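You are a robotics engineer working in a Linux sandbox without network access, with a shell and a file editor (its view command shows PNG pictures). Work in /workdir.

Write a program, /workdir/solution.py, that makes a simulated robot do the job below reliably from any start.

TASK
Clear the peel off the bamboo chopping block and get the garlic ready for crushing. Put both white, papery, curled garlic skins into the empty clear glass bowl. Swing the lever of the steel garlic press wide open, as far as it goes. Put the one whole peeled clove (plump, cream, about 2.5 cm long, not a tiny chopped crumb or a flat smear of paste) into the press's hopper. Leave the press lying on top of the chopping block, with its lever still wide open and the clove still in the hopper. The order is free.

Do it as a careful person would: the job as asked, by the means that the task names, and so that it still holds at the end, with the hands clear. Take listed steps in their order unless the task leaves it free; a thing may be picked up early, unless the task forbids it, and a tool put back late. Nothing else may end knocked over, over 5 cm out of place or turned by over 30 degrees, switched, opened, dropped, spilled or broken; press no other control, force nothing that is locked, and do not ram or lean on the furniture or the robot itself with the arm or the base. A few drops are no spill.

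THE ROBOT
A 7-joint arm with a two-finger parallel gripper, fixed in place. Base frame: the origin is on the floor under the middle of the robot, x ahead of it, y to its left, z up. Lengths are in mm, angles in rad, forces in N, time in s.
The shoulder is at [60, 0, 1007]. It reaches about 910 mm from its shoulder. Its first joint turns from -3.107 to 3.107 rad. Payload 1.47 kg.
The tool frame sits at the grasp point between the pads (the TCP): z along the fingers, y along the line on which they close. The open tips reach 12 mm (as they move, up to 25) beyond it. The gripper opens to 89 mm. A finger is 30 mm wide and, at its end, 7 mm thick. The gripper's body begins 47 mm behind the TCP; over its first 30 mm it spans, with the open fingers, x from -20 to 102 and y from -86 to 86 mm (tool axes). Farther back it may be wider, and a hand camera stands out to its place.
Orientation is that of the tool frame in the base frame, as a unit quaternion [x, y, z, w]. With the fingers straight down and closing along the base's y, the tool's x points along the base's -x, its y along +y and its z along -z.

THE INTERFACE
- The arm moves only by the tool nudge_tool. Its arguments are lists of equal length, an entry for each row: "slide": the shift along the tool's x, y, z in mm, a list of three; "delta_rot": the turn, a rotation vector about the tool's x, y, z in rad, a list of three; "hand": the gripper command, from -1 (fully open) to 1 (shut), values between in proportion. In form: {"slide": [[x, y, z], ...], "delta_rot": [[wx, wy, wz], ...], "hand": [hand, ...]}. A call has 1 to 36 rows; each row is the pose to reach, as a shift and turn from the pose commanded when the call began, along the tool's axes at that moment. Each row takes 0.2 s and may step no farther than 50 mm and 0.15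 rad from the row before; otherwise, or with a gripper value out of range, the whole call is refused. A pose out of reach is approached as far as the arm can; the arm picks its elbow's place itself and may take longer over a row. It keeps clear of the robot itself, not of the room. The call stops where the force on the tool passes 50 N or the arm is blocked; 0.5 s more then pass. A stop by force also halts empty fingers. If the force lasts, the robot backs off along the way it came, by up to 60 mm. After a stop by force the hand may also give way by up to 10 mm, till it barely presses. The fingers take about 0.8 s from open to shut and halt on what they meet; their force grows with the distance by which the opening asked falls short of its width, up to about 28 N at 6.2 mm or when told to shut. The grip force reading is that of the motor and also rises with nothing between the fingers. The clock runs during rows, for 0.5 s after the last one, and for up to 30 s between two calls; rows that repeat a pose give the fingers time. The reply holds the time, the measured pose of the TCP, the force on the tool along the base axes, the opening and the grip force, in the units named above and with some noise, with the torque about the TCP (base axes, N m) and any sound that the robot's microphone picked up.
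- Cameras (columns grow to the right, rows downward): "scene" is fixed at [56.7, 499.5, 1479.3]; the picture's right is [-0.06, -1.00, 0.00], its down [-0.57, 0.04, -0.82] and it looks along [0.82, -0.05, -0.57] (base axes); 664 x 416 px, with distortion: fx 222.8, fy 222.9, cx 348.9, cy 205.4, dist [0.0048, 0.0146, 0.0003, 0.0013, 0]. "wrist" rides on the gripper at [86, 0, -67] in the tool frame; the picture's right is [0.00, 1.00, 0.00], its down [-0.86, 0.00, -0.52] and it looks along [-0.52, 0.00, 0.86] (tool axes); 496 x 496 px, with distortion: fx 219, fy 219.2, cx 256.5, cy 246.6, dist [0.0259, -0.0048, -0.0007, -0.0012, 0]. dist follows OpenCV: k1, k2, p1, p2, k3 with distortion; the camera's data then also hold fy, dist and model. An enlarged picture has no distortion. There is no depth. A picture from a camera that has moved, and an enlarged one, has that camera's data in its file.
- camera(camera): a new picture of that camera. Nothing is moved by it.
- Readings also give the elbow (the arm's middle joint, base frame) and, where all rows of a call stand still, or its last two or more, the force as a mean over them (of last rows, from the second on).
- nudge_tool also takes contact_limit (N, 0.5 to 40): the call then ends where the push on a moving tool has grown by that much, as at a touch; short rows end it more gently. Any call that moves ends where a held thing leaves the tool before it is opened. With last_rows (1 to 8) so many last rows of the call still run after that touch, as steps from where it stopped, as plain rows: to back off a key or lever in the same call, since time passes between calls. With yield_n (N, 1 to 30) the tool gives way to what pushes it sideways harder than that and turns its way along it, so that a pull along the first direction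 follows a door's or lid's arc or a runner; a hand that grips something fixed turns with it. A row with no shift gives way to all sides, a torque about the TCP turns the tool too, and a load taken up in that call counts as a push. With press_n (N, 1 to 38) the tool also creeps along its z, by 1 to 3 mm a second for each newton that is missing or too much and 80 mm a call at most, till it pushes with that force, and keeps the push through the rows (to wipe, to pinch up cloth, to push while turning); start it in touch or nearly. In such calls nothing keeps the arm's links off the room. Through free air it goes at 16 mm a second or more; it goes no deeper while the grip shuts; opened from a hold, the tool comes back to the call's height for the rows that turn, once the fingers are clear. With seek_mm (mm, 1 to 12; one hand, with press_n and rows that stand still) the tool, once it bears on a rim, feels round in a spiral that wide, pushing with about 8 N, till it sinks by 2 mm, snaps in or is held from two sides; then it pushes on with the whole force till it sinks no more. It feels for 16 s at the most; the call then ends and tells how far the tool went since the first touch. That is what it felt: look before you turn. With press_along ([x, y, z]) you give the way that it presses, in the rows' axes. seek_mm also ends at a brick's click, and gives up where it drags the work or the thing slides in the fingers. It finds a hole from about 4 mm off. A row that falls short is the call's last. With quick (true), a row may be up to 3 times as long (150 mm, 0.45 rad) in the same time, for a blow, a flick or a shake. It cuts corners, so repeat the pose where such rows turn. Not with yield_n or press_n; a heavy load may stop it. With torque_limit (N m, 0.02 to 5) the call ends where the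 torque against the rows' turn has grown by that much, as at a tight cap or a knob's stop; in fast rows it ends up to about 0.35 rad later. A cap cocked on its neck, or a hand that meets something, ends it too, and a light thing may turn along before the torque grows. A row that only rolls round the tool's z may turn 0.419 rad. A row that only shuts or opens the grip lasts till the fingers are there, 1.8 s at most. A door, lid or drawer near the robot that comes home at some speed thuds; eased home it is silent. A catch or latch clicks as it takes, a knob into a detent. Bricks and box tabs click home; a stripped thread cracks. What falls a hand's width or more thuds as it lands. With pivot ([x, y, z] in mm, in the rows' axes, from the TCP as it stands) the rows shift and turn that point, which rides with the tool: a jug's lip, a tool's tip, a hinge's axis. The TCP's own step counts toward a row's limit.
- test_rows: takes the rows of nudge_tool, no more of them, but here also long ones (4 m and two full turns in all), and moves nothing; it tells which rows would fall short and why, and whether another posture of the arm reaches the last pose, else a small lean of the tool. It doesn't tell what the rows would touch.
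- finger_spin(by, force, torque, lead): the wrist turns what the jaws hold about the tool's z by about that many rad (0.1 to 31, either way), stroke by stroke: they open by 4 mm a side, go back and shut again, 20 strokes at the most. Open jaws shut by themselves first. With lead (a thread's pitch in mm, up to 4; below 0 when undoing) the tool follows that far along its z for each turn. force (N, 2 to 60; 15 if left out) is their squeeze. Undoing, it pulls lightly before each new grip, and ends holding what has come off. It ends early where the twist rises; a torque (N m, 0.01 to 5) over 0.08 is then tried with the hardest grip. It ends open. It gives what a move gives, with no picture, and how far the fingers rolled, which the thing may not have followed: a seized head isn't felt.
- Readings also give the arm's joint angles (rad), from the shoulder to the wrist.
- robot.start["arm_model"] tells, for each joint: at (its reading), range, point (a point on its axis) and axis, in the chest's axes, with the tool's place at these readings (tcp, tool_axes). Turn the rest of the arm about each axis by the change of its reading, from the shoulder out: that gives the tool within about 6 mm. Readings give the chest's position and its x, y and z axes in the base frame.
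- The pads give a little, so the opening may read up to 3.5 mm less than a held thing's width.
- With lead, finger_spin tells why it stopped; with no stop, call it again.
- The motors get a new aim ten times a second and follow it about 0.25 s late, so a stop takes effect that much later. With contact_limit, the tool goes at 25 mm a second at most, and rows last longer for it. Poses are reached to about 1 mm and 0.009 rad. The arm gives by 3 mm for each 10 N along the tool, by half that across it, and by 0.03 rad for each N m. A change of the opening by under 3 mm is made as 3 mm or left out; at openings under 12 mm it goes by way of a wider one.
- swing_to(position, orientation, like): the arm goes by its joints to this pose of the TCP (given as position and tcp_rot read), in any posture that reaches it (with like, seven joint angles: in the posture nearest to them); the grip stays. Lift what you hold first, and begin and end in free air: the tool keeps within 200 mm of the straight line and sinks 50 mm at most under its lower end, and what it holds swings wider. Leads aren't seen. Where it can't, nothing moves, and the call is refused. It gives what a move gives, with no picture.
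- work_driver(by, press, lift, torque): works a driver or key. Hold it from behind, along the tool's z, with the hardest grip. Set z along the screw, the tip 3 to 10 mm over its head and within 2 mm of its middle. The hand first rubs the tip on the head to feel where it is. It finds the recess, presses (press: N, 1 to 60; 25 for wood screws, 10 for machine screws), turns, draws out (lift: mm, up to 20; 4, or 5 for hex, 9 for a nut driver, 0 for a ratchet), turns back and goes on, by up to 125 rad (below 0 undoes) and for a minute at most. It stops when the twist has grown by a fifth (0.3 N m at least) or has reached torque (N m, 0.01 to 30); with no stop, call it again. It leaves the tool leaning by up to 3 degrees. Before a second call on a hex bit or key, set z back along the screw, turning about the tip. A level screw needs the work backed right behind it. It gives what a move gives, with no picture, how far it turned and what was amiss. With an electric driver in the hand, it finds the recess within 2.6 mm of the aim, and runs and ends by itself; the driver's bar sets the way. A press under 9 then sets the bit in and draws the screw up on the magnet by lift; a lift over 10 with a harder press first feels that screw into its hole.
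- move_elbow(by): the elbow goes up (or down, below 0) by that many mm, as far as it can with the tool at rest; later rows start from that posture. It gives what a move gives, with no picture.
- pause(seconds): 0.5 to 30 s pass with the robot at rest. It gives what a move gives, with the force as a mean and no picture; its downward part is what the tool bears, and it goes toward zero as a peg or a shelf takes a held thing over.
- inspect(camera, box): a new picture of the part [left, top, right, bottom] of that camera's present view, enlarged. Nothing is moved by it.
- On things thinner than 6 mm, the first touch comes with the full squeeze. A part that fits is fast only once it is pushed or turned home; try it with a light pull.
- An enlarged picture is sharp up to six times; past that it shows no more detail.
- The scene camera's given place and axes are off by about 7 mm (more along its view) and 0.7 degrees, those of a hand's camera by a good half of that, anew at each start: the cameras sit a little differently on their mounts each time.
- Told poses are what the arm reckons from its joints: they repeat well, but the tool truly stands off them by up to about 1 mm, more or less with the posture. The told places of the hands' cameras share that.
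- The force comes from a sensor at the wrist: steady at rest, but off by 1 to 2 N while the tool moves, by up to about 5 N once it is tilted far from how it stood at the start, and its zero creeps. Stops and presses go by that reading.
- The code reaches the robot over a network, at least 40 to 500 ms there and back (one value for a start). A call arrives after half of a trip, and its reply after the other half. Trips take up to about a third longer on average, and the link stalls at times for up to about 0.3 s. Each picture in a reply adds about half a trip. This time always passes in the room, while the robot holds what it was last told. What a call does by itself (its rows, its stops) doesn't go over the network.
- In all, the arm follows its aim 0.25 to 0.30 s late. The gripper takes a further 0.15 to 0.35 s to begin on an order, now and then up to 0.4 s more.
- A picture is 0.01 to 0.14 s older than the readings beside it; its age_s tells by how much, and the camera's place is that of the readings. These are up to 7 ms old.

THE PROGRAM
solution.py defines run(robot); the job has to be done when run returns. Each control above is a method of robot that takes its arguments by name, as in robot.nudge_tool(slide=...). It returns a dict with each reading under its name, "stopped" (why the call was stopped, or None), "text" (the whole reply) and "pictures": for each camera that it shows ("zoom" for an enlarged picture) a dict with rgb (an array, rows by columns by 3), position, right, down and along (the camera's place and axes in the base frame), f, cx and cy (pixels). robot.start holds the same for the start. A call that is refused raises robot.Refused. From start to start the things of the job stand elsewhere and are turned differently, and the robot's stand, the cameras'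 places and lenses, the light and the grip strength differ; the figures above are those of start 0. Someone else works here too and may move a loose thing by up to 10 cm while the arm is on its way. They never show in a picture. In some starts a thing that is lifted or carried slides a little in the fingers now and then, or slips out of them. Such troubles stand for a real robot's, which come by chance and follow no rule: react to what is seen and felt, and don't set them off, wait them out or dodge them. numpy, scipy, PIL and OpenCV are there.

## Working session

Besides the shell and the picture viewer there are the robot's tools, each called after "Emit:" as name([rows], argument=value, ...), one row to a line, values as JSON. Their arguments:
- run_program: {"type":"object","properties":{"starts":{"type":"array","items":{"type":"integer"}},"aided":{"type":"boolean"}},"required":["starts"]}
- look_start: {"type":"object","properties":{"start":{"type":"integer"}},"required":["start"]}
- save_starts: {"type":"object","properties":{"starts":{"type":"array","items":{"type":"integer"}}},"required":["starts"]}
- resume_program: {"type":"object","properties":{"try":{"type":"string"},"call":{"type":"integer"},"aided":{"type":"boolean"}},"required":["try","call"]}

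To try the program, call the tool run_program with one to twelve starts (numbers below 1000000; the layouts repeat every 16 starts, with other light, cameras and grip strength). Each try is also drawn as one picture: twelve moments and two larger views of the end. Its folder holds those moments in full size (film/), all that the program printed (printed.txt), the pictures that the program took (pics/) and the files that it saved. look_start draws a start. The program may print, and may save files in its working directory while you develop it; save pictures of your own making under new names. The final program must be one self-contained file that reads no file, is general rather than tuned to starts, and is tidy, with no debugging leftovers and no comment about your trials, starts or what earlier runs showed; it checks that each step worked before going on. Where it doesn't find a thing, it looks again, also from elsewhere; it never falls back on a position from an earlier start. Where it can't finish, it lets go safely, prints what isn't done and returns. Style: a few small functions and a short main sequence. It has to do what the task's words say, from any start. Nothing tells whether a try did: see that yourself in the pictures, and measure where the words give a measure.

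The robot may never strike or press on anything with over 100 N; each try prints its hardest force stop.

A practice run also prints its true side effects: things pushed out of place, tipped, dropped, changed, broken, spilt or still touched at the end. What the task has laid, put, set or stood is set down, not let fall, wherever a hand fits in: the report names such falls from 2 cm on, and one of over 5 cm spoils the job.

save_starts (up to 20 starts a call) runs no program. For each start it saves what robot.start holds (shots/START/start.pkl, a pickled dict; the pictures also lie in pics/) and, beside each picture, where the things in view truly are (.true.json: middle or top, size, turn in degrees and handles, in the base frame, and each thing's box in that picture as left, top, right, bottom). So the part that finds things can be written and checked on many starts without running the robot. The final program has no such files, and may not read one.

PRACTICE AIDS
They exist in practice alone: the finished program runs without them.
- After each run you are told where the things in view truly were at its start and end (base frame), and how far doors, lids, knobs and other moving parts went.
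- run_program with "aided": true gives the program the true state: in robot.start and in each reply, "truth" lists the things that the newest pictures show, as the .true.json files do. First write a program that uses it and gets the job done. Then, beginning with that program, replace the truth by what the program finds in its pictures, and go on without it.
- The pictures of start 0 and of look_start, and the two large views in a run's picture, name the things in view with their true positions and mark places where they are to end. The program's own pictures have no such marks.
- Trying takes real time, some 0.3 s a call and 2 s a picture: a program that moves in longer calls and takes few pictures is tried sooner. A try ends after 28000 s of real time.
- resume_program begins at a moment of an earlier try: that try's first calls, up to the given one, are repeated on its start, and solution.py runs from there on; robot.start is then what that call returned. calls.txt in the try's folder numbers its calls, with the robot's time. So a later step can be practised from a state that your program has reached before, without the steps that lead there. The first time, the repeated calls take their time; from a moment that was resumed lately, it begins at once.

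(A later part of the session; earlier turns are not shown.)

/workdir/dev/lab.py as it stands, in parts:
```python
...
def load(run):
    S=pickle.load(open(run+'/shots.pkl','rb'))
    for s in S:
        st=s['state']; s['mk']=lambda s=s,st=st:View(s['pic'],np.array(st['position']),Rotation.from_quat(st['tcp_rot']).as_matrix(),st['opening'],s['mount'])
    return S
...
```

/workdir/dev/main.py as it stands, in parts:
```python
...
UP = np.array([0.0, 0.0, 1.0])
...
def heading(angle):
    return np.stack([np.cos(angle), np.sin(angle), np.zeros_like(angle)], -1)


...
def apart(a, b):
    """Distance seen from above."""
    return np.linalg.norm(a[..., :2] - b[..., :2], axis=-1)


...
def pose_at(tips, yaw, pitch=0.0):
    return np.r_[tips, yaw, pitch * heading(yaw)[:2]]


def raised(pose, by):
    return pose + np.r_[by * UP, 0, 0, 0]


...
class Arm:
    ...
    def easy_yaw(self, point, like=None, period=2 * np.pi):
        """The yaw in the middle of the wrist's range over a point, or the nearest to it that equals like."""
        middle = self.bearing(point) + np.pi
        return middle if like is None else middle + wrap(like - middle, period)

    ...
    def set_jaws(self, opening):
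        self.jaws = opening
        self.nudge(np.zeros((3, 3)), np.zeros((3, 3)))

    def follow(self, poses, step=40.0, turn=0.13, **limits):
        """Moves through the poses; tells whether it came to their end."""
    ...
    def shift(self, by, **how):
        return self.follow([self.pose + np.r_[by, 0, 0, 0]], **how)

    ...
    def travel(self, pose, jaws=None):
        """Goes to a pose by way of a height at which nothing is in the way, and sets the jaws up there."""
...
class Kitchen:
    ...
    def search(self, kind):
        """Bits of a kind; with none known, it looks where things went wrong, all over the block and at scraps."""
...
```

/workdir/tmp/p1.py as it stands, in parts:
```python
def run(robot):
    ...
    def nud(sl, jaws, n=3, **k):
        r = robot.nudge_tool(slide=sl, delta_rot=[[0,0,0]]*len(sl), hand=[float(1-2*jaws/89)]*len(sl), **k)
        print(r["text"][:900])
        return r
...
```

View /workdir/tmp/m.png

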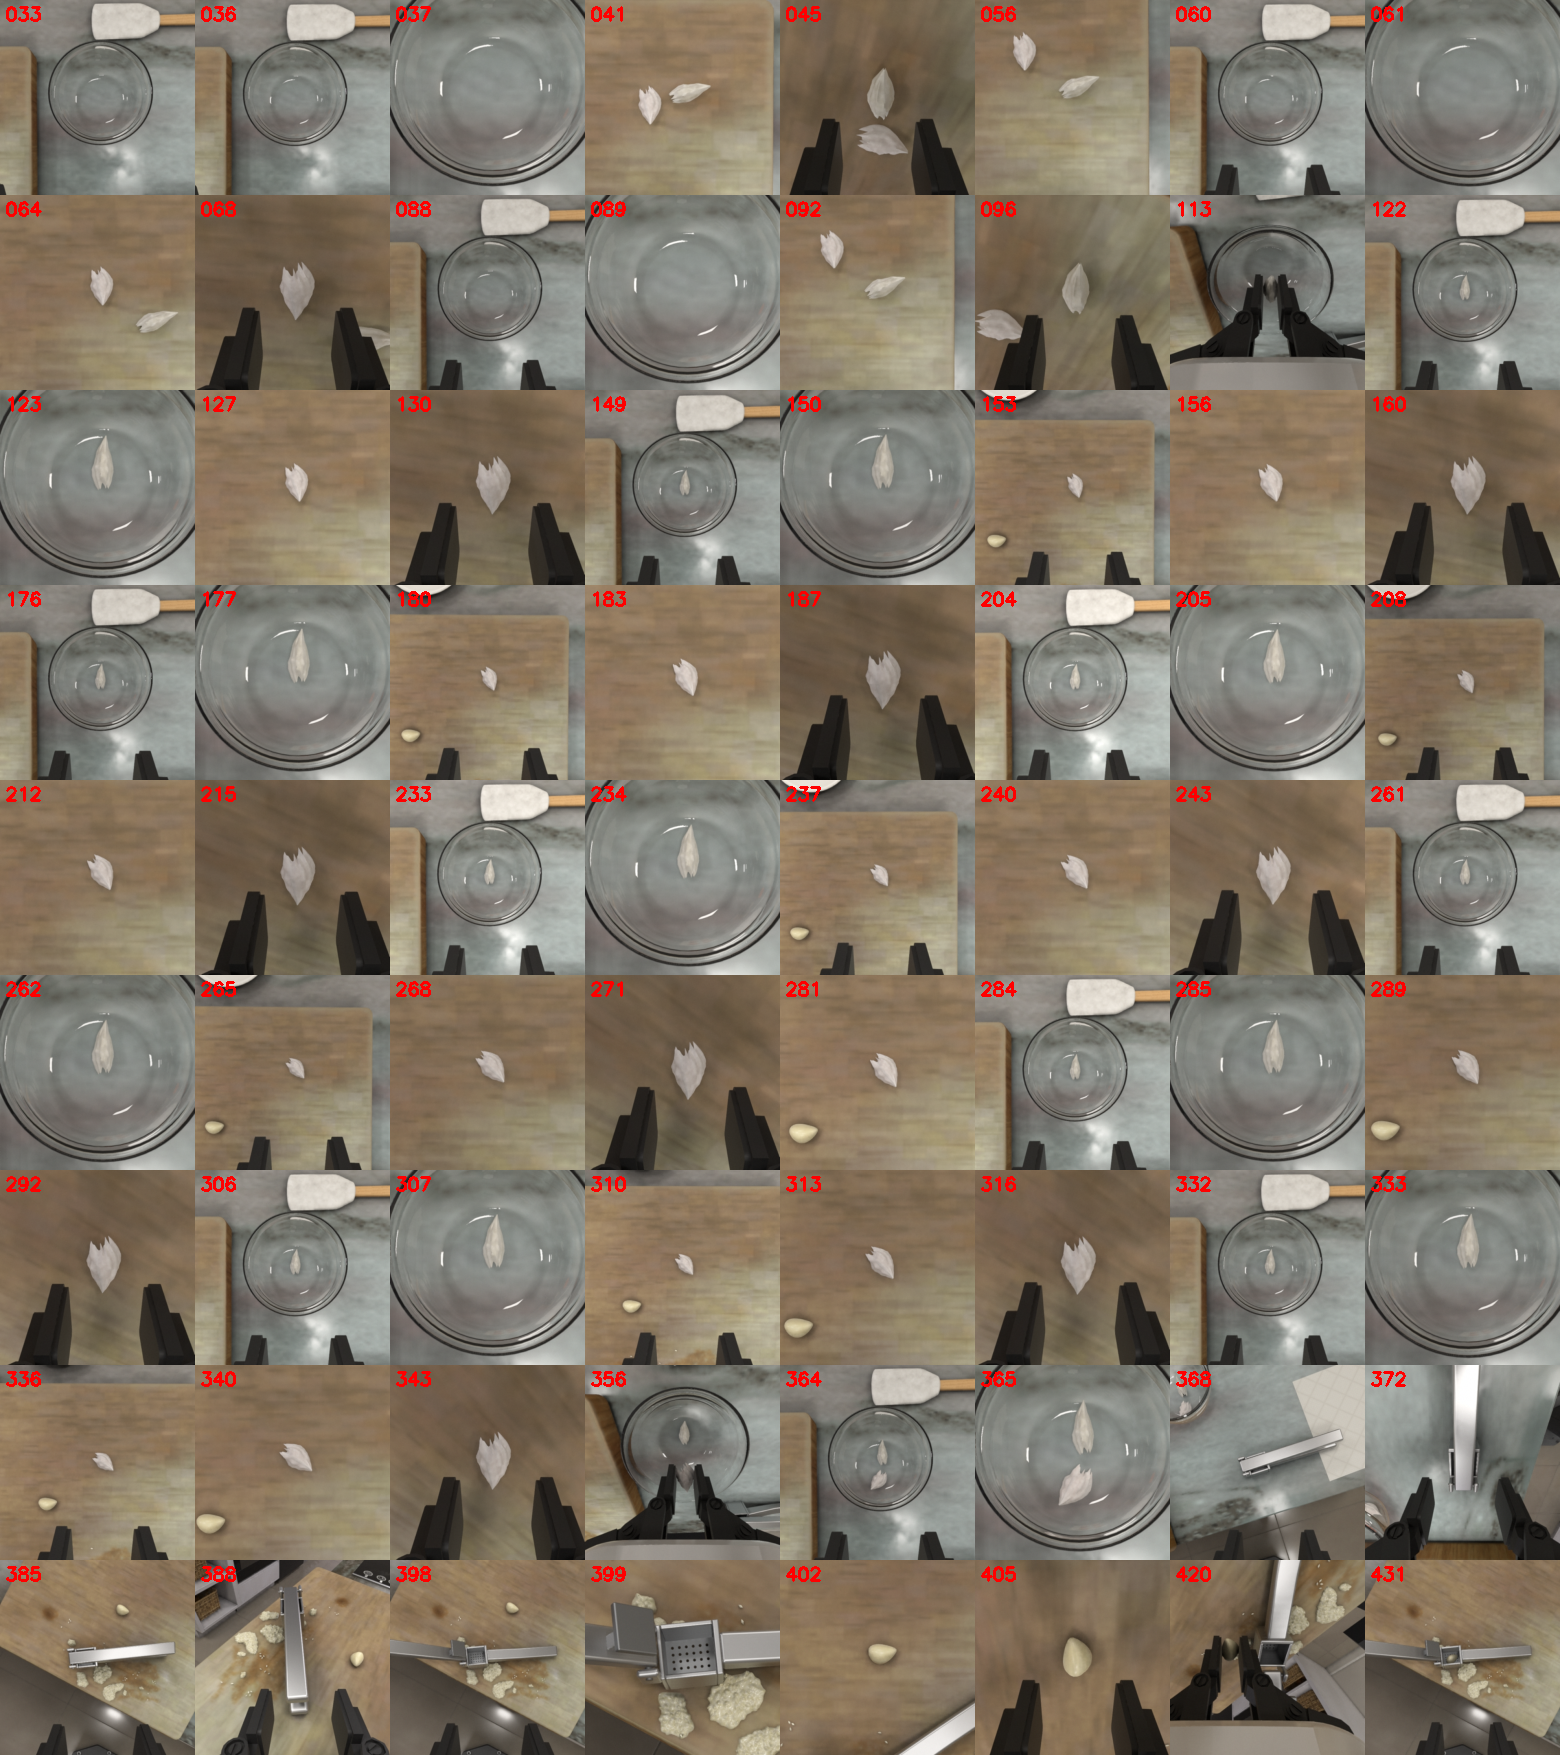

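```bash
cd /workdir && cat > tmp/v2.py <<'E'
import json,numpy as np
from scipy.spatial.transform import Rotation
np.set_printoptions(precision=2,suppress=True)
j0=json.load(open('runs/046_start3016/pics/000_wrist.json')); print(j0.keys())
for n in (45,68,96,130,160,187,215,243,271,292,316,343):
    j=json.load(open('runs/046_start3016/pics/%03d_zoom.json'%n))
    print(n,{k:j[k] for k in j if k in('position','right','along','position_mm')})
E
python3 tmp/v2.py; cut -c1-60 runs/046_start3016/calls.txt | sed -n 100,170p | tr '\n' ';' | sed 's/nudge_tool/n/g'; cat dev/debug.py
```

```text
dict_keys(['position', 'right', 'down', 'along', 'f', 'cx', 'cy', 'fy', 'dist', 'model', 'age_s'])
45 {'position': [768.5, 45.6, 1062.8], 'right': [-0.9509, -0.2939, -0.0962], 'along': [-0.0709, 0.5101, -0.8572]}
68 {'position': [817.2, 169.3, 1068.7], 'right': [0.089, -0.9959, -0.0137], 'along': [-0.4286, -0.026, -0.9031]}
96 {'position': [742.6, 38.0, 1059.7], 'right': [-0.9161, -0.4009, -0.0012], 'along': [-0.2096, 0.4815, -0.851]}
130 {'position': [819.2, 173.9, 1071.2], 'right': [0.1636, -0.9866, -0.0056], 'along': [-0.4234, -0.0651, -0.9037]}
160 {'position': [819.0, 184.4, 1068.6], 'right': [0.2792, -0.9603, 0.0017], 'along': [-0.4131, -0.1217, -0.9026]}
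187 {'position': [818.4, 190.4, 1070.5], 'right': [0.3422, -0.9396, 0.0111], 'along': [-0.3843, -0.1507, -0.9108]}
215 {'position': [817.2, 194.9, 1071.5], 'right': [0.4234, -0.9055, 0.0289], 'along': [-0.3637, -0.1991, -0.91]}
243 {'position': [811.4, 203.6, 1070.8], 'right': [0.5292, -0.8478, 0.0353], 'along': [-0.3353, -0.2471, -0.9091]}
271 {'position': [807.7, 210.0, 1068.8], 'right': [0.6139, -0.7878, 0.0502], 'along': [-0.3072, -0.297, -0.9041]}
292 {'position': [792.7, 243.7, 1068.2], 'right': [0.5351, -0.8445, 0.0196], 'along': [-0.3811, -0.2621, -0.8866]}
316 {'position': [790.0, 246.7, 1067.8], 'right': [0.5841, -0.8113, 0.0255], 'along': [-0.3489, -0.2792, -0.8946]}
343 {'position': [778.0, 257.6, 1065.2], 'right': [0.743, -0.6675, 0.0486], 'along': [-0.2744, -0.3701, -0.8875]}
100 146.3 s n;101 146.4 s inspect;102 146.6 s inspect;103 148.1 s swing_to;104 149.1 s n;105 149.2 s inspect;106 151.3 s swing_to;107 153.9 s n;108 154.0 s inspect;109 155.3 s n;110 157.4 s n;111 159.7 s n;112 160.5 s n;113 161.9 s n;114 163.2 s n;115 164.4 s n;116 165.6 s n;117 167.0 s n;118 168.3 s n;119 169.3 s n;120 171.0 s n;121 173.6 s n;122 176.2 s swing_to;123 177.3 s n;124 177.3 s inspect;125 177.5 s inspect;126 179.8 s swing_to;127 180.8 s n;128 180.9 s inspect;129 182.4 s swing_to;130 183.5 s n;131 183.5 s inspect;132 185.6 s swing_to;133 187.6 s n;134 187.7 s inspect;135 189.7 s n;136 191.0 s n;137 193.3 s n;138 194.2 s n;139 195.6 s n;140 197.8 s n;141 199.4 s n;142 201.2 s n;143 202.2 s n;144 203.9 s n;145 205.7 s n;146 207.6 s swing_to;147 208.7 s n;148 208.7 s inspect;149 208.9 s inspect;150 211.2 s swing_to;151 213.1 s n;152 213.1 s inspect;153 214.7 s swing_to;154 215.7 s n;155 215.8 s inspect;156 217.8 s swing_to;157 219.6 s n;158 219.7 s inspect;159 220.9 s n;160 222.3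 s n;161 224.4 s n;162 225.3 s n;163 226.9 s n;164 228.1 s n;165 229.4 s n;166 230.8 s n;167 232.4 s n;168 233.7 s n;169 234.9 s n;170 236.6 s n;

# ======== development wrapper (not part of the final program) ========
import pickle, sys, traceback, contextlib, time
SHOTS=[]; LAST={}
_run=run
class Spy:
    def __init__(s,r): s.r=r; s.start=r.start; s.Refused=r.Refused; s.truth=r.start.get('truth',[]); s.t=0; s.n=0; s.low=(9999,0); s.q=np.zeros(7); s.sw=[]
    def __getattr__(s,n):
        def call(**k):
            t0=s.t
            try: r=getattr(s.r,n)(**k)
            except s.Refused as e: print('      REFUSED',n,str(e)[:150]); raise
            if n in('camera','inspect'):
                s.pic=list(r['pictures'].values())[0]; s.truth=r.get('truth',[])
                for nm in ('glass scraps bowl','garlic press','peeled garlic clove','garlic skin'):
                    c=sorted(tuple(t['centre']) for t in s.truth if t['name']==nm)
                    for p in c:
                        if nm in LAST and min(np.linalg.norm(np.subtract(p,q)) for q in LAST[nm])>5: print(f'      ~{nm} now {p}',[(t['yaw'],t['tilt']) for t in s.truth if t['name']==nm and tuple(t['centre'])==p])
                    if c: LAST[nm]=(c+LAST.get(nm,[]))[:2] if nm=='garlic skin' and len(c)<2 else c
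            else:
                s.t=r.get('time_s',s.t)
                if r['stopped'] and 'as much as' not in r['stopped']: print('      STOP',r['stopped'][11:60],np.round(r['position']),r['opening'],r['gripper_force'])
            s.n+=1
            if 'elbow' in r: s.low=min(s.low,(r['elbow'][2],r['elbow'][0])); s.q=np.maximum(s.q,np.abs(r['joint angles']))
            if n=='swing_to': s.sw.append(r['time_s']-t0)
            return r
        return call
def _wrap(owner,name,after):
    f=getattr(owner,name) if owner else globals()[name]
    def g(*a,**k):
        r=f(*a,**k)
        try: after(r,*a,**k)
        except Exception: traceback.print_exc(file=sys.stdout)
        return r
    setattr(owner,name,g) if owner else globals().__setitem__(name,g)
def _enter(name):
    f=globals()[name]
    def g(*a,**k):
        print(f'[{SPY.t:.0f}s #{getattr(SPY,"n",0)}] {name}',*[np.round(x,2) for x in a[1:2] if isinstance(x,np.ndarray)]); return f(*a,**k)
    globals()[name]=g
def _T(n): return [t for t in SPY.truth if t['name']==n]
def _view(v,arm,point=None,half=None):
    if half==180: SPY.nf=len(FITS)
    names=[f.name for f in traceback.extract_stack()[:-2] if f.name not in('g','look_down','look_for_bits')]
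    SHOTS.append(dict(tag=names[-1],stack=names[-3:],pic=SPY.pic,truth=SPY.truth,point=point,half=half,mount=arm.mount,t=SPY.t,kitchen={k:x for k,x in getattr(KIT,'__dict__',{}).items() if k in('block','counter','wood','bowl','press','lever')},state={k:x for k,x in arm.state.items() if k not in('truth','pictures')}))
def _perr(p):
    l,t=_T('garlic press lever'),_T('garlic press')
    if not(l and t): return ''
    tp=np.r_[l[0]['pivot'][:2],p[2],np.radians(t[0]['yaw'])]
    return f"err {relative(placed(HOPPER,p),tp)[:2].__sub__([25,0]).round(1)} {np.degrees(wrap(p[3]-tp[3])):.1f}deg true lever {l[0]['now']} tilt {t[0]['tilt']}"
def _berr(p): return ' '.join(str((p[:2]-t['centre'][:2]).round(1)) for t in _T('glass scraps bowl'))
def _settle(r,views,model,place): FITS.append(r)
FITS=[]; KIT=None
def _block(r,k):
    global KIT; KIT=k
    print('block',k.block.round(2),'score',round(FITS[-1].score,2),'mount',k.arm.mount.round(3),[t['top'] for s in SHOTS for t in s['truth'] if t['name']=='chopping block top'][:1])
def _note(r,k,view,spot,half):
    for b in k.bits:
        if b.kind!='scrap' and not hasattr(b,'told'):
            b.told=1; ts=[t for t in SPY.truth if 'centre' in t and 'garlic' in t['name'] and 'press' not in t['name']]
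            t=min(ts,key=lambda t:apart(b.place,np.array(t['centre']))) if ts else None
            print('   bit',b.kind,b.place[:3].round(),b.looks.round(2),f'sc {b.score:.1f} mf {b.misfit:.1f}',*([t['name'][-5:],(b.place[:2]-t['centre'][:2]).round(1),round(np.degrees(wrap(b.place[3]-np.radians(t.get('yaw',0)),np.pi)))] if t else []))
_wrap(Arm,'view',_view); _wrap(None,'settle',_settle); _wrap(Kitchen,'see_block',_block); _wrap(Kitchen,'note_bits',_note)
_wrap(Kitchen,'find_bowl',lambda r,k:print('   bowl',k.bowl[:3].round(),round(FITS[-1].score,2),_berr(k.bowl)))
_wrap(Kitchen,'count_skins_in_bowl',lambda r,k:print('   in bowl',k.skins_in_bowl,'true',sum(apart(np.array(t['centre']),k.bowl)<60 for t in _T('garlic skin'))))
_wrap(Kitchen,'read_press',lambda r,k,v,f:print('   press',k.press.round(2),round(f.score,2),round(max([x.score for x in FITS[SPY.nf:] if x.model is not f.model or apart(x.place,f.place)>10]+[0]),2),'lie',k.lie.side,k.lie.pitch,'lever',round(np.degrees(k.lever)),'loaded',k.loaded,_perr(k.press)))
_wrap(Kitchen,'still_there',lambda r,k,m,p,*a:print('   there?',r,round(FITS[-1].score,2),(FITS[-1].place-p).round(2),_berr(FITS[-1].place) if m is BOWL else _perr(FITS[-1].place)))
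_wrap(Arm,'lower',lambda r,a,*x,**k:print('   lower',round(r,1),a.pose[:3].round(1),'lean',round(np.degrees(np.hypot(*a.pose[4:])),1),'q7',a.state['joint angles'][6],'open',a.state['opening'],a.state['gripper_force']))
_wrap(Arm,'pinch',lambda r,a,*l:print('   pinch',round(a.jaws,1),a.state['opening'],a.state['gripper_force'],'z',a.pose[2].round(1)))
_wrap(Arm,'follow',lambda r,a,poses,**k:r or a.state['stopped'] or print('      SHORT',(a.pose-a.in_reach(poses[-1])).round(2),a.pose.round(2),np.round(a.state['joint angles'],2)))
for n in('slide_bowl','straddle','rake_closer','lay_in_bowl','move_press','roll_upright','swing_lever','load_clove'): _enter(n)
def run(robot):
    global SPY; SPY=Spy(robot)
    if 'wrist' not in robot.start.get('pictures',{}): SPY.start=dict(robot.start if 'position' in robot.start else robot.pause(seconds=0.5),pictures=robot.camera(camera='wrist')['pictures'],arm_model={'point':[[60.,0,0]]})
    np.set_printoptions(suppress=True,linewidth=200)
    with open('log.txt','w') as f, contextlib.redirect_stdout(f):
        try: _run(SPY)
        except Exception: traceback.print_exc(file=f)
        print(f'end {SPY.t:.0f}s, {len(SHOTS)} pictures, elbow {SPY.low} q {SPY.q.round(1)} swings {len(SPY.sw)} {np.sum(SPY.sw):.0f}s')
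    pickle.dump(SHOTS,open('shots.pkl','wb'))
    print(''.join(dict.fromkeys(l for l in open('log.txt') if l.startswith(('Setback','Done','Not','end','Trace')))))
```

```bash
cd /workdir && ls runs/*/log.txt | wc -l; sed -n 1,45p runs/040_start2040/log.txt | cut -c1-170
```

```text
157
block [666.   272.   923.23  -0.  ] score 0.58 mount [ 5.843 -3.295 -2.006 -0.005  0.005 -0.001] [[668.0, 274.0, 923.0]]
   bit clove [667. 273. 923.] [25.04 19.49  0.07 -0.03  0.05] sc 7.9 mf 1.9 clove [-0.8 -0.8] -2
   bit clove [668. 274. 923.] [26.23 18.99  0.05 -0.04  0.04] sc 10.8 mf 1.3 clove [ 0.5 -0.4] 4
   bit skin [742. 164. 923.] [30.75 19.53  0.19 -0.24 -0.13] sc 10.5 mf 1.1  skin [-0.3 -0.3] -13
   bit skin [753. 130. 923.] [35.03 15.3   0.08 -0.2  -0.09] sc 9.4 mf 2.9  skin [-1.3  1.5] -4
   bit clove [668. 275. 923.] [25.78 18.85  0.21 -0.05  0.03] sc 9.8 mf 0.1 clove [0.2 0.7] -2
   bit clove [667. 275. 923.] [25.96 19.86  0.08 -0.04  0.03] sc 8.7 mf 0.8 clove [-0.9  0.9] 0
   bowl [769. -51. 880.] 0.85 [-0.8 -1. ]
   in bowl 0 true 0
[49s #28] straddle
   bit skin [741. 163. 923.] [30.21 19.54  0.32 -0.23 -0.13] sc 13.2 mf 1.8  skin [-0.6 -1.2] -14
   bit skin [752. 129. 923.] [34.51 15.31  0.19 -0.2  -0.09] sc 12.2 mf 2.6  skin [-1.6  0.8] -3
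   bit skin [753. 129. 923.] [31.99 14.86 -0.08 -0.18 -0.08] sc 11.1 mf 5.5  skin [-0.6  0.8] -7
   lower 1.1 [753.5 128.8 924.3] lean 3.2 q7 1.513 open 33.6 0.3
[65s #37] rake_closer
      ~garlic skin now (710.0, 115.0, 931.0) [(117.0, 0)]
   bit skin [741. 163. 923.] [30.06 19.71  0.21 -0.23 -0.13] sc 13.4 mf 1.3  skin [-1. -1.] -11
   bit skin [708. 116. 923.] [33.52 16.46  0.11 -0.2  -0.09] sc 8.1 mf 2.0  skin [-2.2  1.3] -3
   bowl [770. -51. 880.] 0.85 [-0.5 -1. ]
   in bowl 0 true 0
[81s #47] straddle
   bit skin [741. 163. 923.] [30.16 19.31  0.32 -0.24 -0.13] sc 13.8 mf 1.7  skin [-0.8 -0.6] -12
   bit skin [708. 117. 923.] [34.64 16.12  0.25 -0.21 -0.09] sc 8.5 mf 1.9  skin [-1.6  1.6] -6
   bit skin [743. 163. 923.] [32.15 18.97  0.11 -0.22 -0.13] sc 16.6 mf 0.4  skin [ 0.6 -1.1] -18
   lower 0.4 [742.6 162.9 923.6] lean 2.3 q7 0.269 open 33.6 0.3
   pinch 13.6 19.9 12.2 z 924.0
[108s #63] lay_in_bowl
      ~garlic skin now (782.0, -52.0, 961.0) [(15.0, 8)]
   there? True 0.76 [-0.25  1.75  0.    0.01] [-0.8  0.8]
   lower 1.7 [782.2 -52.1 886.9] lean 4.7 q7 -0.009 open 19.9 12.2
      ~garlic skin now (783.0, -51.0, 891.0) [(14.0, 0)]
   bowl [770. -51. 880.] 0.84 [-0.2 -1.2]
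   in bowl 1 true 1
[128s #75] straddle
   bit skin [708. 116. 923.] [34.28 16.3   0.1  -0.2  -0.09] sc 8.1 mf 2.3  skin [-2.1  0.9] -3
   bit skin [709. 115. 923.] [31.6  15.75  0.07 -0.18 -0.08] sc 11.0 mf 4.5  skin [-1.   0.2] -7
   lower 0.2 [709.4 115.3 923.4] lean 0.3 q7 1.382 open 32.4 0.3
   pinch 10.5 15.1 9.4 z 923.4
[155s #92] lay_in_bowl
      ~garlic skin now (758.0, -49.0, 964.0) [(-174.0, 3)]
   there? True 0.72 [-0.25  1.75  0.    0.13] [-0.5  0.5]
   lower 0.1 [756.9 -50.2 885.3] lean 0.1 q7 0.017 open 15.1 8.9
      ~garlic skin now (758.0, -49.0, 893.0) [(-174.0, 1)]
      ~garlic skin now (792.0, -51.0, 891.0) [(14.0, 1)]
   bowl [769. -51. 880.] 0.85 [-0.8 -1. ]
```

```bash
cd /workdir && cat > tmp/mine.py <<'E'
import glob,re,collections
rows=[]
for f in sorted(glob.glob('runs/*/log.txt')):
    run=f.split('/')[1]
    if int(run[:3])<22: continue
    txt=open(f).read()
    for seg in re.split(r'\n(?=\[\d+s #\d+\] straddle)',txt)[1:]:
        m=re.search(r'lower (\S+) \[\s*(\S+)\s+(\S+)\s+(\S+?)\s*\] lean (\S+)',seg)
        if not m: continue
        head=seg[:m.start()]; tail=seg[m.end():]
        x,y=float(m[2]),float(m[3])
        bits=re.findall(r'bit (\w+) \[\s*(\S+)\s+(\S+)\s+\S+\] \[\s*(\S+)\s+(\S+)',head)
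        if not bits: continue
        b=min(bits[::-1],key=lambda b:round(((float(b[1])-x)**2+(float(b[2])-y)**2)**.5/10))
        kind=b[0] if b[0]=='clove' else ('wide' if float(b[4])>17.3 else 'narrow')
        ev=re.search(r'rake_closer|Setback: [^\n]*|lower|there\?',tail)
        if not ev or 'rake' in ev[0]: continue
        out='ok' if ev[0] in('lower','there?') else ev[0][9:30]
        p=re.search(r'pinch (\S+) (\S+) (\S+)',tail[:ev.start()])
        rows.append((kind,float(m[5]),out,run,float(m[1]),p.groups() if p else None))
c=collections.Counter((k,'lean>1' if l>1 else 'up',o) for k,l,o,*_ in rows)
for k in sorted(c): print(k,c[k])
for r in rows:
    if r[0]!='clove' and (r[2]!='ok' or r[1]>1): print(r)
E
python3 tmp/mine.py
```

```text
('clove', 'up', 'nothing came between ') 2
('clove', 'up', 'ok') 107
('clove', 'up', 'the fingers landed on') 1
('clove', 'up', 'the thing slid away b') 2
('narrow', 'up', 'injected.') 5
('narrow', 'up', 'ok') 81
('narrow', 'up', 'the thing slid away b') 1
('narrow', 'up', 'what was carried slip') 6
('wide', 'lean>1', 'injected.') 2
('wide', 'lean>1', 'ok') 5
('wide', 'lean>1', 'the fingers landed on') 3
('wide', 'lean>1', 'the thing slid away b') 1
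('wide', 'lean>1', 'what was carried slip') 2
('wide', 'up', 'injected.') 5
('wide', 'up', 'ok') 81
('wide', 'up', 'the fingers landed on') 2
('wide', 'up', 'the thing slid away b') 7
('wide', 'up', 'what was carried slip') 11
('narrow', 0.1, 'what was carried slip', '022_start113', -0.3, ('13.6', '15.2', '6.4'))
('narrow', 0.4, 'what was carried slip', '022_start131', -0.7, ('13.6', '15.2', '6.4'))
('wide', 0.4, 'what was carried slip', '022_start131', -0.7, ('16.7', '20.1', '13.3'))
('wide', 0.0, 'what was carried slip', '022_start131', -0.6, ('13.6', '16.7', '10.6'))
('wide', 0.3, 'what was carried slip', '024_start131', -0.6, ('16.7', '20.1', '12.7'))
('narrow', 0.1, 'injected.', '024_start23', -0.2, ('10.5', '14.3', '13.9'))
('narrow', 0.1, 'what was carried slip', '024_start26', 0.6, ('13.6', '15.2', '6.5'))
('wide', 2.2, 'what was carried slip', '025_start1000', 0.1, ('13.6', '19.2', '12.7'))
('wide', 3.6, 'ok', '025_start1000', 0.6, ('16.7', '20.0', '9.1'))
('wide', 0.0, 'what was carried slip', '025_start1007', -0.7, ('13.6', '19.9', '14.7'))
('wide', 0.2, 'what was carried slip', '034_start2000', -2.1, ('16.7', '19.6', '8.5'))
('wide', 2.6, 'ok', '034_start2008', 1.5, ('16.7', '20.3', '9.6'))
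('wide', 0.4, 'what was carried slip', '034_start2010', -1.4, ('10.5', '16.8', '14.1'))
('wide', 0.1, 'what was carried slip', '035_start2019', -1.5, ('16.7', '20.0', '9.9'))
('wide', 0.1, 'the thing slid away b', '035_start2022', -0.5, None)
('wide', 2.9, 'the thing slid away b', '036_start2024', 1.7, None)
('wide', 2.3, 'ok', '036_start2024', 1.2, ('13.6', '20.0', '15.5'))
('wide', 0.2, 'the thing slid away b', '036_start2026', 0.2, None)
('narrow', 0.4, 'the thing slid away b', '036_start2030', -0.5, None)
('wide', 0.3, 'what was carried slip', '036_start2032', -0.8, ('16.7', '20.3', '10.1'))
('narrow', 0.1, 'injected.', '037_start2020', -1.9, ('10.5', '15.1', '11.9'))
('wide', 2.5, 'injected.', '037_start2024', 1.8, ('16.7', '20.0', '8.8'))
('wide', 0.3, 'injected.', '037_start2027', -0.5, ('16.7', '20.3', '9.1'))
('wide', 0.2, 'what was carried slip', '037_start2029', 0.2, ('16.7', '20.0', '8.4'))
('wide', 0.2, 'the thing slid away b', '037_start2033', -0.8, None)
('narrow', 0.4, 'injected.', '037_start2033', -0.7, ('10.5', '15.1', '11.0'))
('narrow', 0.0, 'injected.', '038_start2020', -2.6, ('10.5', '15.1', '11.4'))
('wide', 2.4, 'injected.', '038_start2024', 2.0, ('16.7', '20.0', '8.9'))
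('wide', 0.2, 'injected.', '038_start2027', -1.4, ('16.7', '20.3', '10.8'))
('wide', 0.1, 'injected.', '038_start2033', -0.9, ('19.8', '20.0', '14.5'))
('narrow', 0.4, 'what was carried slip', '038_start2033', -0.9, ('10.5', '15.1', '11.1'))
('wide', 0.2, 'the thing slid away b', '038_start2033', -1.2, None)
('wide', 0.4, 'what was carried slip', '038_start2033', -1.2, ('14.1', '18.7', '12.2'))
('wide', 0.3, 'injected.', '039_start2022', -0.4, ('16.7', '19.8', '8.5'))
('narrow', 0.1, 'what was carried slip', '039_start2022', -0.6, ('10.5', '13.4', '9.5'))
('wide', 2.8, 'what was carried slip', '039_start2024', 2.2, ('13.6', '19.1', '14.7'))
('wide', 2.4, 'ok', '039_start2024', 1.8, ('13.6', '19.6', '15.3'))
('wide', 0.3, 'injected.', '039_start2029', -0.8, ('16.7', '20.4', '8.5'))
('wide', 0.1, 'what was carried slip', '039_start2029', -1.8, ('31.0', '34.8', '10.5'))
('narrow', 0.5, 'injected.', '039_start2031', -1.1, ('10.5', '14.3', '10.7'))
('wide', 0.0, 'the thing slid away b', '039_start2031', -2.9, None)
('wide', 2.0, 'the fingers landed on', '039_start2031', 37.0, None)
('wide', 0.4, 'the fingers landed on', '039_start2031', 40.1, None)
('wide', 1.9, 'the fingers landed on', '039_start2031', 38.3, None)
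('wide', 1.8, 'the fingers landed on', '039_start2031', 38.2, None)
('wide', 0.0, 'the thing slid away b', '039_start2031', -2.7, None)
('wide', 0.0, 'the fingers landed on', '039_start2031', 12.9, None)
('wide', 0.3, 'the thing slid away b', '040_start2038', -2.5, None)
('wide', 2.3, 'ok', '040_start2040', 0.4, ('13.6', '19.9', '12.2'))
('narrow', 0.3, 'what was carried slip', '040_start2046', -0.8, ('10.5', '15.3', '15.8'))
```

```bash
cd /workdir && cat > tmp/p2.py <<'E'

def run(robot):
    np.set_printoptions(suppress=True, precision=1, linewidth=200)
    st = dict(robot.pause(seconds=0.5), pictures=robot.camera(camera='wrist')['pictures'], arm_model={'point': [[60., 0, 0]]})
    class R:
        start = st; Refused = robot.Refused
        def __getattr__(s, n): return getattr(robot, n)
    arm = Arm(R()); arm.safe_height = 1143; arm.jaws = 33
    def skin():
        t = [t for t in robot.camera(camera='wrist')['truth'] if t['name'] == 'garlic skin' and t['centre'][2] > 915]
        return np.r_[t[0]['centre'][:2], 923.0, np.radians(t[0]['yaw'] - 13)], t[0]
    for trial in TRIALS:
        lean, along, down, force, flip = trial
        p, t = skin()
        yaw = arm.easy_yaw(p, p[3], np.pi) + flip * np.pi
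        pose = pose_at(p[:3] + along * heading(arm.easy_yaw(p, p[3], np.pi)), yaw)
        pose[4:] = lean * heading(arm.easy_yaw(p, p[3], np.pi) + np.pi)[:2]
        arm.jaws = 33
        arm.follow([raised(pose, 25)], step=15)
        arm.follow([raised(pose, 10)], step=10, contact_limit=3)
        arm.follow([raised(pose, -5)], step=2, contact_limit=2)
        z = arm.pose[2] - 923
        arm.shift(-down * UP)
        log = []
        for opening in np.arange(26, 6, -3.1):
            arm.set_jaws(opening); s = arm.state
            log.append(f"{s['opening']:.1f}/{s['gripper_force']:.0f}/{s['ft_force'][2]:.0f}" + ('!' if s['stopped'] else ''))
            if s['gripper_force'] > force:
                arm.set_jaws(opening); s = arm.state
                log.append(f"={s['opening']:.1f}/{s['gripper_force']:.0f}" + ('!' if s['stopped'] else ''))
                if s['gripper_force'] > force: break
        here = arm.pose
        arm.follow([raised(here, 25)], step=10)
        ok = arm.holding
        print(trial, f"lean {np.degrees(np.hypot(*here[4:])):.1f} z {z:.1f}", 'OK ' if ok else 'LOST', t['centre'], t['yaw'], *log[1:], '->', arm.state['opening'], arm.state['gripper_force'])
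        if ok: arm.follow([raised(here, 1.5)], step=5)
        arm.set_jaws(33)
        arm.follow([raised(pose, 45)], step=15)
TRIALS = [(0,0,2,8,0),(0,0,2,8,0),(0,0,4,8,0),(0,0,4,8,0),(0,-5,2,8,0),(0,-5,2,8,0),(0,-9,2,8,0),(0,-9,2,8,0),(0,5,2,8,0),(0,5,2,8,0),(0,0,2,8,0),(0,0,2,8,0)]
E
cat dev/main.py tmp/p2.py > solution.py
```

```text
(no output)
```

Emit:
resume_program(try="046_start3016", call=133, aided=true)

```text
start 3016: the program ran to its end; ended at 426 s after 183 calls; force stops 1, the hardest at 50 N; side effects: garlic press lever was not taken as far as it goes; picture: runs/047_start3016/film.png
truly, at the start (base frame, mm): garlic skin middle [742.0, 164.0, 929.0], turned 16.0 degrees; glass scraps bowl middle [770.0, -50.0, 913.0], turned -90.0 degrees; garlic skin middle [754.0, 128.0, 931.0], turned 110.0 degrees; garlic press lever middle [600.0, -207.0, 916.0], turned to -0.0 degrees (shut 0.0, open 140.0); peeled garlic clove middle [668.0, 274.0, 930.0], turned -90.0 degrees; garlic press hopper top [600.0, -149.0, 885.0], turned -90.0 degrees; garlic press middle [600.0, -212.0, 901.0], turned -90.0 degrees; chopping block top top [668.0, 274.0, 923.0], turned -90.0 degrees; garlic paste middle [522.0, 213.0, 925.0]; garlic paste middle [510.0, 281.0, 924.0]; garlic paste middle [539.0, 251.0, 925.0]
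truly, at the end (base frame, mm): garlic skin middle [772.0, 182.0, 930.0], turned -39.0 degrees; glass scraps bowl middle [770.0, -50.0, 913.0], turned -90.0 degrees; garlic press lever middle [600.0, -207.0, 916.0], turned to -0.0 degrees (shut 0.0, open 140.0); peeled garlic clove middle [667.0, 274.0, 930.0], turned -90.0 degrees; garlic press hopper top [600.0, -149.0, 885.0], turned -90.0 degrees; garlic press middle [600.0, -212.0, 901.0], turned -90.0 degrees; chopping block top top [668.0, 274.0, 923.0], turned -90.0 degrees; bamboo chopping block middle [668.0, 274.0, 901.0], turned -90.0 degrees; crumb of garlic middle [552.0, 168.0, 925.0], turned -90.0 degrees; saucer middle [945.0, 265.0, 890.0], turned -90.0 degrees; garlic paste middle [539.0, 251.0, 925.0]; garlic paste middle [522.0, 213.0, 925.0]; teaspoon middle [940.0, 385.0, 887.0], turned -6.0 degrees; egg middle [1054.0, 145.0, 904.0], turned -102.0 degrees; egg middle [1054.0, 91.0, 904.0], turned -100.0 degrees; small glass dish middle [925.0, 460.0, 897.0], turned -90.0 degrees
truly, parts that move: garlic press lever turns from 0 (shut) to 140 (open) degrees: -0 at the start, -0 to -0 on the way, -0 at the end; plus key slides from 0 (shut) to 2 (open) mm: -0 at the start, -0 to -0 on the way, -0 at the end; minus key slides from 0 (shut) to 2 (open) mm: -0 at the start, -0 to -0 on the way, -0 at the end; hob power key slides from 0 (shut) to 2 (open) mm: -0 at the start, -0 to -0 on the way, -0 at the end
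(0, 0, 2, 8, 0) lean 2.5 z 0.5 OK  [746.0, 162.0, 929.0] 28.0 22.4/0/4 19.2/8/5 =19.2/8 -> 19.2 8.2
(0, 0, 2, 8, 0) lean 3.7 z 0.7 OK  [750.0, 160.0, 929.0] 34.0 22.8/1/3 20.4/1/3 16.4/0/4 16.0/4/5 14.8/12/1! =14.8/12 -> 14.8 11.5
(0, 0, 4, 8, 0) lean 3.4 z 1.6 OK  [750.0, 165.0, 930.0] 1.0 23.1/2/5 20.8/1/5 18.9/4/5 17.2/10/5 =17.2/10 -> 17.2 10.4
(0, 0, 4, 8, 0) lean 4.6 z 1.6 OK  [752.0, 165.0, 930.0] -5.0 24.1/1/5 20.4/1/5 18.9/4/6 17.2/9/6 =17.2/9 -> 17.2 9.7
(0, -5, 2, 8, 0) lean 4.4 z 2.2 OK  [753.0, 165.0, 930.0] -13.0 22.8/1/4 20.4/1/3 18.9/4/3 17.2/10/3 =17.2/10 -> 17.2 10.0
(0, -5, 2, 8, 0) lean 4.3 z 2.0 OK  [752.0, 165.0, 931.0] -13.0 22.8/1/3 20.4/1/3 16.8/1/3 14.0/1/4 12.3/4/3 12.3/14/4 =12.3/14 -> 12.3 13.8
(0, -9, 2, 8, 0) lean 6.6 z 3.1 OK  [756.0, 171.0, 929.0] -19.0 22.8/1/3 20.4/1/3 19.2/6/3 18.9/13/3 =18.9/13 -> 18.9 12.9
(0, -9, 2, 8, 0) lean 7.5 z 3.2 OK  [757.0, 173.0, 929.0] -18.0 23.1/1/3 19.6/0/3 19.2/5/4 18.9/13/4 =18.9/13 -> 18.9 12.4
(0, 5, 2, 8, 0) lean 4.3 z 2.2 OK  [757.0, 176.0, 929.0] -16.0 23.7/2/4 20.0/1/4 18.9/3/4 17.2/9/3 =17.2/8 -> 17.2 8.0
(0, 5, 2, 8, 0) lean 7.5 z 3.1 OK  [765.0, 179.0, 930.0] -25.0 23.7/1/3 20.0/0/3 19.2/5/4 18.9/12/3 =18.9/13 -> 18.9 12.6
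(0, 0, 2, 8, 0) lean 7.1 z 3.2 OK  [766.0, 180.0, 930.0] -29.0 23.1/1/3 19.6/0/3 19.2/6/3 18.9/12/4 =18.5/12 -> 18.5 12.2
(0, 0, 2, 8, 0) lean 8.6 z 3.8 OK  [768.0, 182.0, 930.0] -35.0 22.8/0/3 20.0/1/4 19.6/5/4 19.2/13/4 =19.2/12 -> 19.2 13.0
```

```bash
cd /workdir && cat > tmp/p3.py <<'E'

def run(robot):
    np.set_printoptions(suppress=True, precision=2, linewidth=200)
    print(robot.start['stopped'], robot.start['position'], robot.start['ft_force'], robot.start['opening'], robot.start['gripper_force'])
    st = dict(robot.start, pictures=robot.camera(camera='wrist')['pictures'], arm_model={'point': [[60., 0, 0]]})
    class R:
        start = st; Refused = robot.Refused
        def __getattr__(s, n): return getattr(robot, n)
    arm = Arm(R()); arm.safe_height = 1143; arm.jaws = JAWS
    def show(tag):
        r = robot.inspect(camera='wrist', box=[200, 230, 310, 340]); s = arm.state
        print(tag, arm.pose, s['stopped'], s['ft_force'], s['opening'], s['gripper_force'], [(t['centre'], t['yaw'], t['tilt']) for t in r['truth'] if t['name'] == 'garlic skin' and t['centre'][2] > 915])
    show('start')
    for k in range(3):
        arm.follow([pose_at(arm.pose[:3] + 10 * UP, arm.pose[3])], step=10); show('up')
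JAWS = 13.6
E
cat dev/main.py tmp/p3.py > solution.py
```

```text
(no output)
```

Emit:
resume_program(try="046_start3016", call=118, aided=true)

```text
start 3016: the program ran to its end; ended at 172 s after 8 calls; force stops 1, the hardest at 50 N; side effects: garlic press lever was not taken as far as it goes; picture: runs/048_start3016/film.png
truly, at the start (base frame, mm): garlic skin middle [742.0, 164.0, 929.0], turned 16.0 degrees; glass scraps bowl middle [770.0, -50.0, 913.0], turned -90.0 degrees; garlic skin middle [754.0, 128.0, 931.0], turned 110.0 degrees; garlic press lever middle [600.0, -207.0, 916.0], turned to -0.0 degrees (shut 0.0, open 140.0); peeled garlic clove middle [668.0, 274.0, 930.0], turned -90.0 degrees; garlic press hopper top [600.0, -149.0, 885.0], turned -90.0 degrees; garlic press middle [600.0, -212.0, 901.0], turned -90.0 degrees; chopping block top top [668.0, 274.0, 923.0], turned -90.0 degrees; garlic paste middle [522.0, 213.0, 925.0]; garlic paste middle [510.0, 281.0, 924.0]; garlic paste middle [539.0, 251.0, 925.0]
truly, at the end (base frame, mm): garlic skin middle [746.0, 161.0, 929.0], turned 27.0 degrees; glass scraps bowl middle [770.0, -50.0, 913.0], turned -90.0 degrees; garlic press lever middle [600.0, -207.0, 916.0], turned to -0.0 degrees (shut 0.0, open 140.0); peeled garlic clove middle [667.0, 274.0, 930.0], turned -90.0 degrees; garlic press hopper top [600.0, -149.0, 885.0], turned -90.0 degrees; garlic press middle [600.0, -212.0, 901.0], turned -90.0 degrees; chopping block top top [668.0, 274.0, 923.0], turned -90.0 degrees; bamboo chopping block middle [668.0, 274.0, 901.0], turned -90.0 degrees; garlic paste middle [522.0, 213.0, 925.0]; saucer middle [945.0, 265.0, 890.0], turned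 -90.0 degrees; crumb of garlic middle [566.0, 333.0, 927.0], turned -90.0 degrees; egg middle [1054.0, 145.0, 904.0], turned -102.0 degrees; egg middle [1054.0, 91.0, 904.0], turned -100.0 degrees; silicone spatula middle [895.0, -170.0, 886.0], turned 91.0 degrees; egg dish middle [1085.0, 110.0, 894.0], turned -90.0 degrees; small glass dish middle [925.0, 460.0, 897.0], turned -90.0 degrees
truly, parts that move: garlic press lever turns from 0 (shut) to 140 (open) degrees: -0 at the start, -0 to -0 on the way, -0 at the end; plus key slides from 0 (shut) to 2 (open) mm: -0 at the start, -0 to -0 on the way, -0 at the end; minus key slides from 0 (shut) to 2 (open) mm: -0 at the start, -0 to -0 on the way, -0 at the end; hob power key slides from 0 (shut) to 2 (open) mm: -0 at the start, -0 to -0 on the way, -0 at the end
None [747.2, 162.4, 951.1] [0.4, -1.5, 5.4] 17.2 10.6
start [748.78 162.81 926.15   3.22   0.06   0.02] None [0.4, -1.5, 5.4] 17.2 10.6 [([746.0, 161.0, 929.0], 24.0, 0)]
up [747.83 163.88 929.76   3.23   0.07   0.02] stopped in row 1: the force on the tool passed its limit at 50 N (the readings are from after the stop); the commanded pose is now the measured one [-1.5, 0.0, 5.1] 14.0 3.5 [([745.0, 162.0, 929.0], 27.0, 0)]
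up [748.49 163.03 936.57   3.23   0.07   0.01] stopped in row 1: the held thing left the tool; the commanded pose is now the measured one [-0.1, -0.2, 0.0] 12.3 0.0 [([746.0, 161.0, 929.0], 27.0, 0)]
up [748.78 163.39 946.48   3.23   0.08   0.02] None [0.0, 0.2, -0.4] 12.3 0.0 [([746.0, 161.0, 929.0], 27.0, 0)]
```

```bash
cd /workdir && grep -n inspect runs/046_start3018/calls.txt | sed -n 5,9p; cat > tmp/p4.py <<'E'

def run(robot):
    import collections
    np.set_printoptions(suppress=True, precision=1, linewidth=200)
    st = dict(robot.pause(seconds=0.5), pictures=robot.camera(camera='wrist')['pictures'], arm_model={'point': [[60., 0, 0]]})
    class R:
        start = st; Refused = robot.Refused
        def __getattr__(s, n): return getattr(robot, n)
    arm = Arm(R()); arm.safe_height = 1143; arm.jaws = 33
    rng = np.random.default_rng(1); last = np.array(HOME, float); f = open('trials.txt', 'w'); stats = collections.defaultdict(list)
    arm.travel(pose_at(last + 45 * UP, arm.easy_yaw(last)), 33)
    def skin():
        t = min((t for t in robot.camera(camera='wrist')['truth'] if t['name'] == 'garlic skin'), key=lambda t: apart(np.array(t['centre']), last))
        return np.r_[t['centre'][:2], 923.0, np.radians(t['yaw'] - 15)], t
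    for trial in TRIALS * ROUNDS:
        lean, along, twist, down = trial
        p, t = skin(); last = p[:3]
        if t['tilt'] > 12: print('rolled', t); break
        yaw = arm.easy_yaw(p, p[3], np.pi) + np.radians(twist + rng.normal() * 3)
        pose = pose_at(p[:3] + along * heading(p[3]) + np.r_[rng.normal(size=2) * 0.7, 0], yaw)
        pose[4:] = lean * heading(p[3])[:2]
        arm.jaws = 33
        arm.follow([raised(pose, 25)], step=15)
        arm.follow([raised(pose, 12)], step=10, contact_limit=3)
        arm.follow([raised(pose, -5)], step=2, contact_limit=2)
        z = arm.pose[2] - 923
        arm.shift(-down * UP)
        log, out = [], 'rode'
        for opening in np.arange(26, 6, -3.1):
            arm.set_jaws(opening); s = arm.state
            log.append(f"{s['opening']:.1f}/{s['gripper_force']:.0f}/{s['ft_force'][2]:.0f}/{arm.pose[2]-923:.1f}" + ('!' if s['stopped'] else ''))
            if s['opening'] < 17.6: break
            if s['gripper_force'] > 8:
                arm.set_jaws(opening); s = arm.state
                log.append(f"={s['opening']:.1f}/{s['gripper_force']:.0f}" + ('!' if s['stopped'] else ''))
                if s['opening'] < 17.6: break
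                if s['gripper_force'] > 8: out = 'ok'; break
        here = arm.pose
        if out == 'ok':
            arm.follow([raised(here, 15)], step=10)
            if arm.holding:
                back = np.r_[(here[:2] + HOME[:2]) / 2, here[2:]]; back[3] += 0.3 * (arm.easy_yaw(p) - here[3]); back[4:] = Rotation.from_euler('z', back[3] - here[3]).apply(np.r_[here[4:], 0])[:2]
                arm.follow([raised(back, 15), raised(back, 1)], step=6)
            else: out = 'lost'
        stats[trial].append(out + ('!' if any('!' in l for l in log) else ''))
        print(trial, f"z {z:.1f}", out, t['centre'], t['yaw'], t['tilt'], *log[1:], '->', arm.state['opening'], arm.state['gripper_force'], file=f)
        arm.set_jaws(33)
        arm.follow([raised(arm.pose, 45)], step=15)
    for k, v in stats.items(): print(k, *v)
HOME = np.array([495., 187, 923]); ROUNDS = 7
TRIALS = [(0,0,0,2),(0,0,0,5),(0,0,0,0),(0,6,0,2),(0,-6,0,2),(0,0,12,2),(0,0,-12,2),(0.06,0,0,2),(-0.06,0,0,2),(0.06,0,0,5),(0.06,8,0,2)]
E
cat dev/main.py tmp/p4.py > solution.py
```

```text
27:27 41.3 s inspect
30:30 43.2 s inspect
31:31 43.4 s inspect
34:34 47.6 s inspect
37:37 52.0 s inspect
```

Emit:
resume_program(try="046_start3018", call=15, aided=true)

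```text
start 3018: the program ran to its end; ended at 963 s after 736 calls; force stops 7, the hardest at 50 N; side effects: garlic press lever was not taken as far as it goes; picture: runs/049_start3018/film.png
truly, at the start (base frame, mm): garlic skin middle [495.0, 187.0, 929.0], turned 110.0 degrees; glass scraps bowl middle [559.0, -265.0, 913.0], turned 165.0 degrees; garlic skin middle [618.0, 182.0, 931.0], turned 145.0 degrees; garlic press lever middle [376.0, -197.0, 916.0], turned to -0.0 degrees (shut 0.0, open 140.0); peeled garlic clove middle [467.0, 124.0, 930.0], turned -90.0 degrees; garlic press hopper top [419.0, -158.0, 885.0], turned -138.0 degrees; garlic press middle [372.0, -200.0, 901.0], turned -138.0 degrees; chopping block top top [468.0, 124.0, 923.0], turned -90.0 degrees; garlic paste middle [310.0, 131.0, 924.0]; crumb of garlic middle [366.0, 148.0, 926.0], turned -90.0 degrees; crumb of garlic middle [354.0, 164.0, 925.0], turned -90.0 degrees; garlic paste middle [339.0, 102.0, 925.0]; crumb of garlic middle [365.0, 183.0, 927.0], turned -90.0 degrees; garlic paste middle [322.0, 63.0, 925.0]; crumb of garlic middle [328.0, 43.0, 925.0], turned -90.0 degrees; bamboo chopping block middle [468.0, 124.0, 901.0], turned -90.0 degrees
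truly, at the end (base frame, mm): garlic skin middle [508.0, 186.0, 930.0], turned -2.0 degrees; glass scraps bowl middle [559.0, -265.0, 913.0], turned 165.0 degrees; garlic skin middle [619.0, 180.0, 931.0], turned 145.0 degrees; garlic press lever middle [376.0, -197.0, 916.0], turned to -0.0 degrees (shut 0.0, open 140.0); peeled garlic clove middle [467.0, 124.0, 930.0], turned -90.0 degrees; garlic press hopper top [419.0, -158.0, 885.0], turned -138.0 degrees; garlic press middle [372.0, -200.0, 901.0], turned -138.0 degrees; chopping block top top [468.0, 124.0, 923.0], turned -90.0 degrees; bamboo chopping block middle [468.0, 124.0, 901.0], turned -90.0 degrees; crumb of garlic middle [368.0, 148.0, 926.0], turned -90.0 degrees; garlic paste middle [339.0, 102.0, 925.0]; garlic paste middle [310.0, 131.0, 924.0]; garlic paste middle [322.0, 63.0, 925.0]; crumb of garlic middle [352.0, 18.0, 925.0], turned -90.0 degrees; crumb of garlic middle [328.0, 43.0, 925.0], turned -90.0 degrees; saucer middle [745.0, 115.0, 890.0], turned -90.0 degrees
truly, parts that move: garlic press lever turns from 0 (shut) to 140 (open) degrees: -0 at the start, -0 to -0 on the way, -0 at the end
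rolled {'name': 'garlic skin', 'centre': [508.0, 186.0, 930.0], 'size': [35.0, 21.0, 13.0], 'yaw': -2.0, 'tilt': 149, 'foot_top_z': [915.0, 946.0]}
(0, 0, 0, 2) ok ok ok ok ok
(0, 0, 0, 5) ok ok! ok ok rode!
(0, 0, 0, 0) ok ok rode ok ok
(0, 6, 0, 2) ok ok ok ok ok
(0, -6, 0, 2) ok ok ok ok lost
(0, 0, 12, 2) ok lost lost lost! lost
(0, 0, -12, 2) ok ok ok ok ok
(0.06, 0, 0, 2) rode! ok ok ok rode!
(-0.06, 0, 0, 2) lost ok lost ok rode!
(0.06, 0, 0, 5) lost! ok lost rode! ok
(0.06, 8, 0, 2) ok ok ok lost
```

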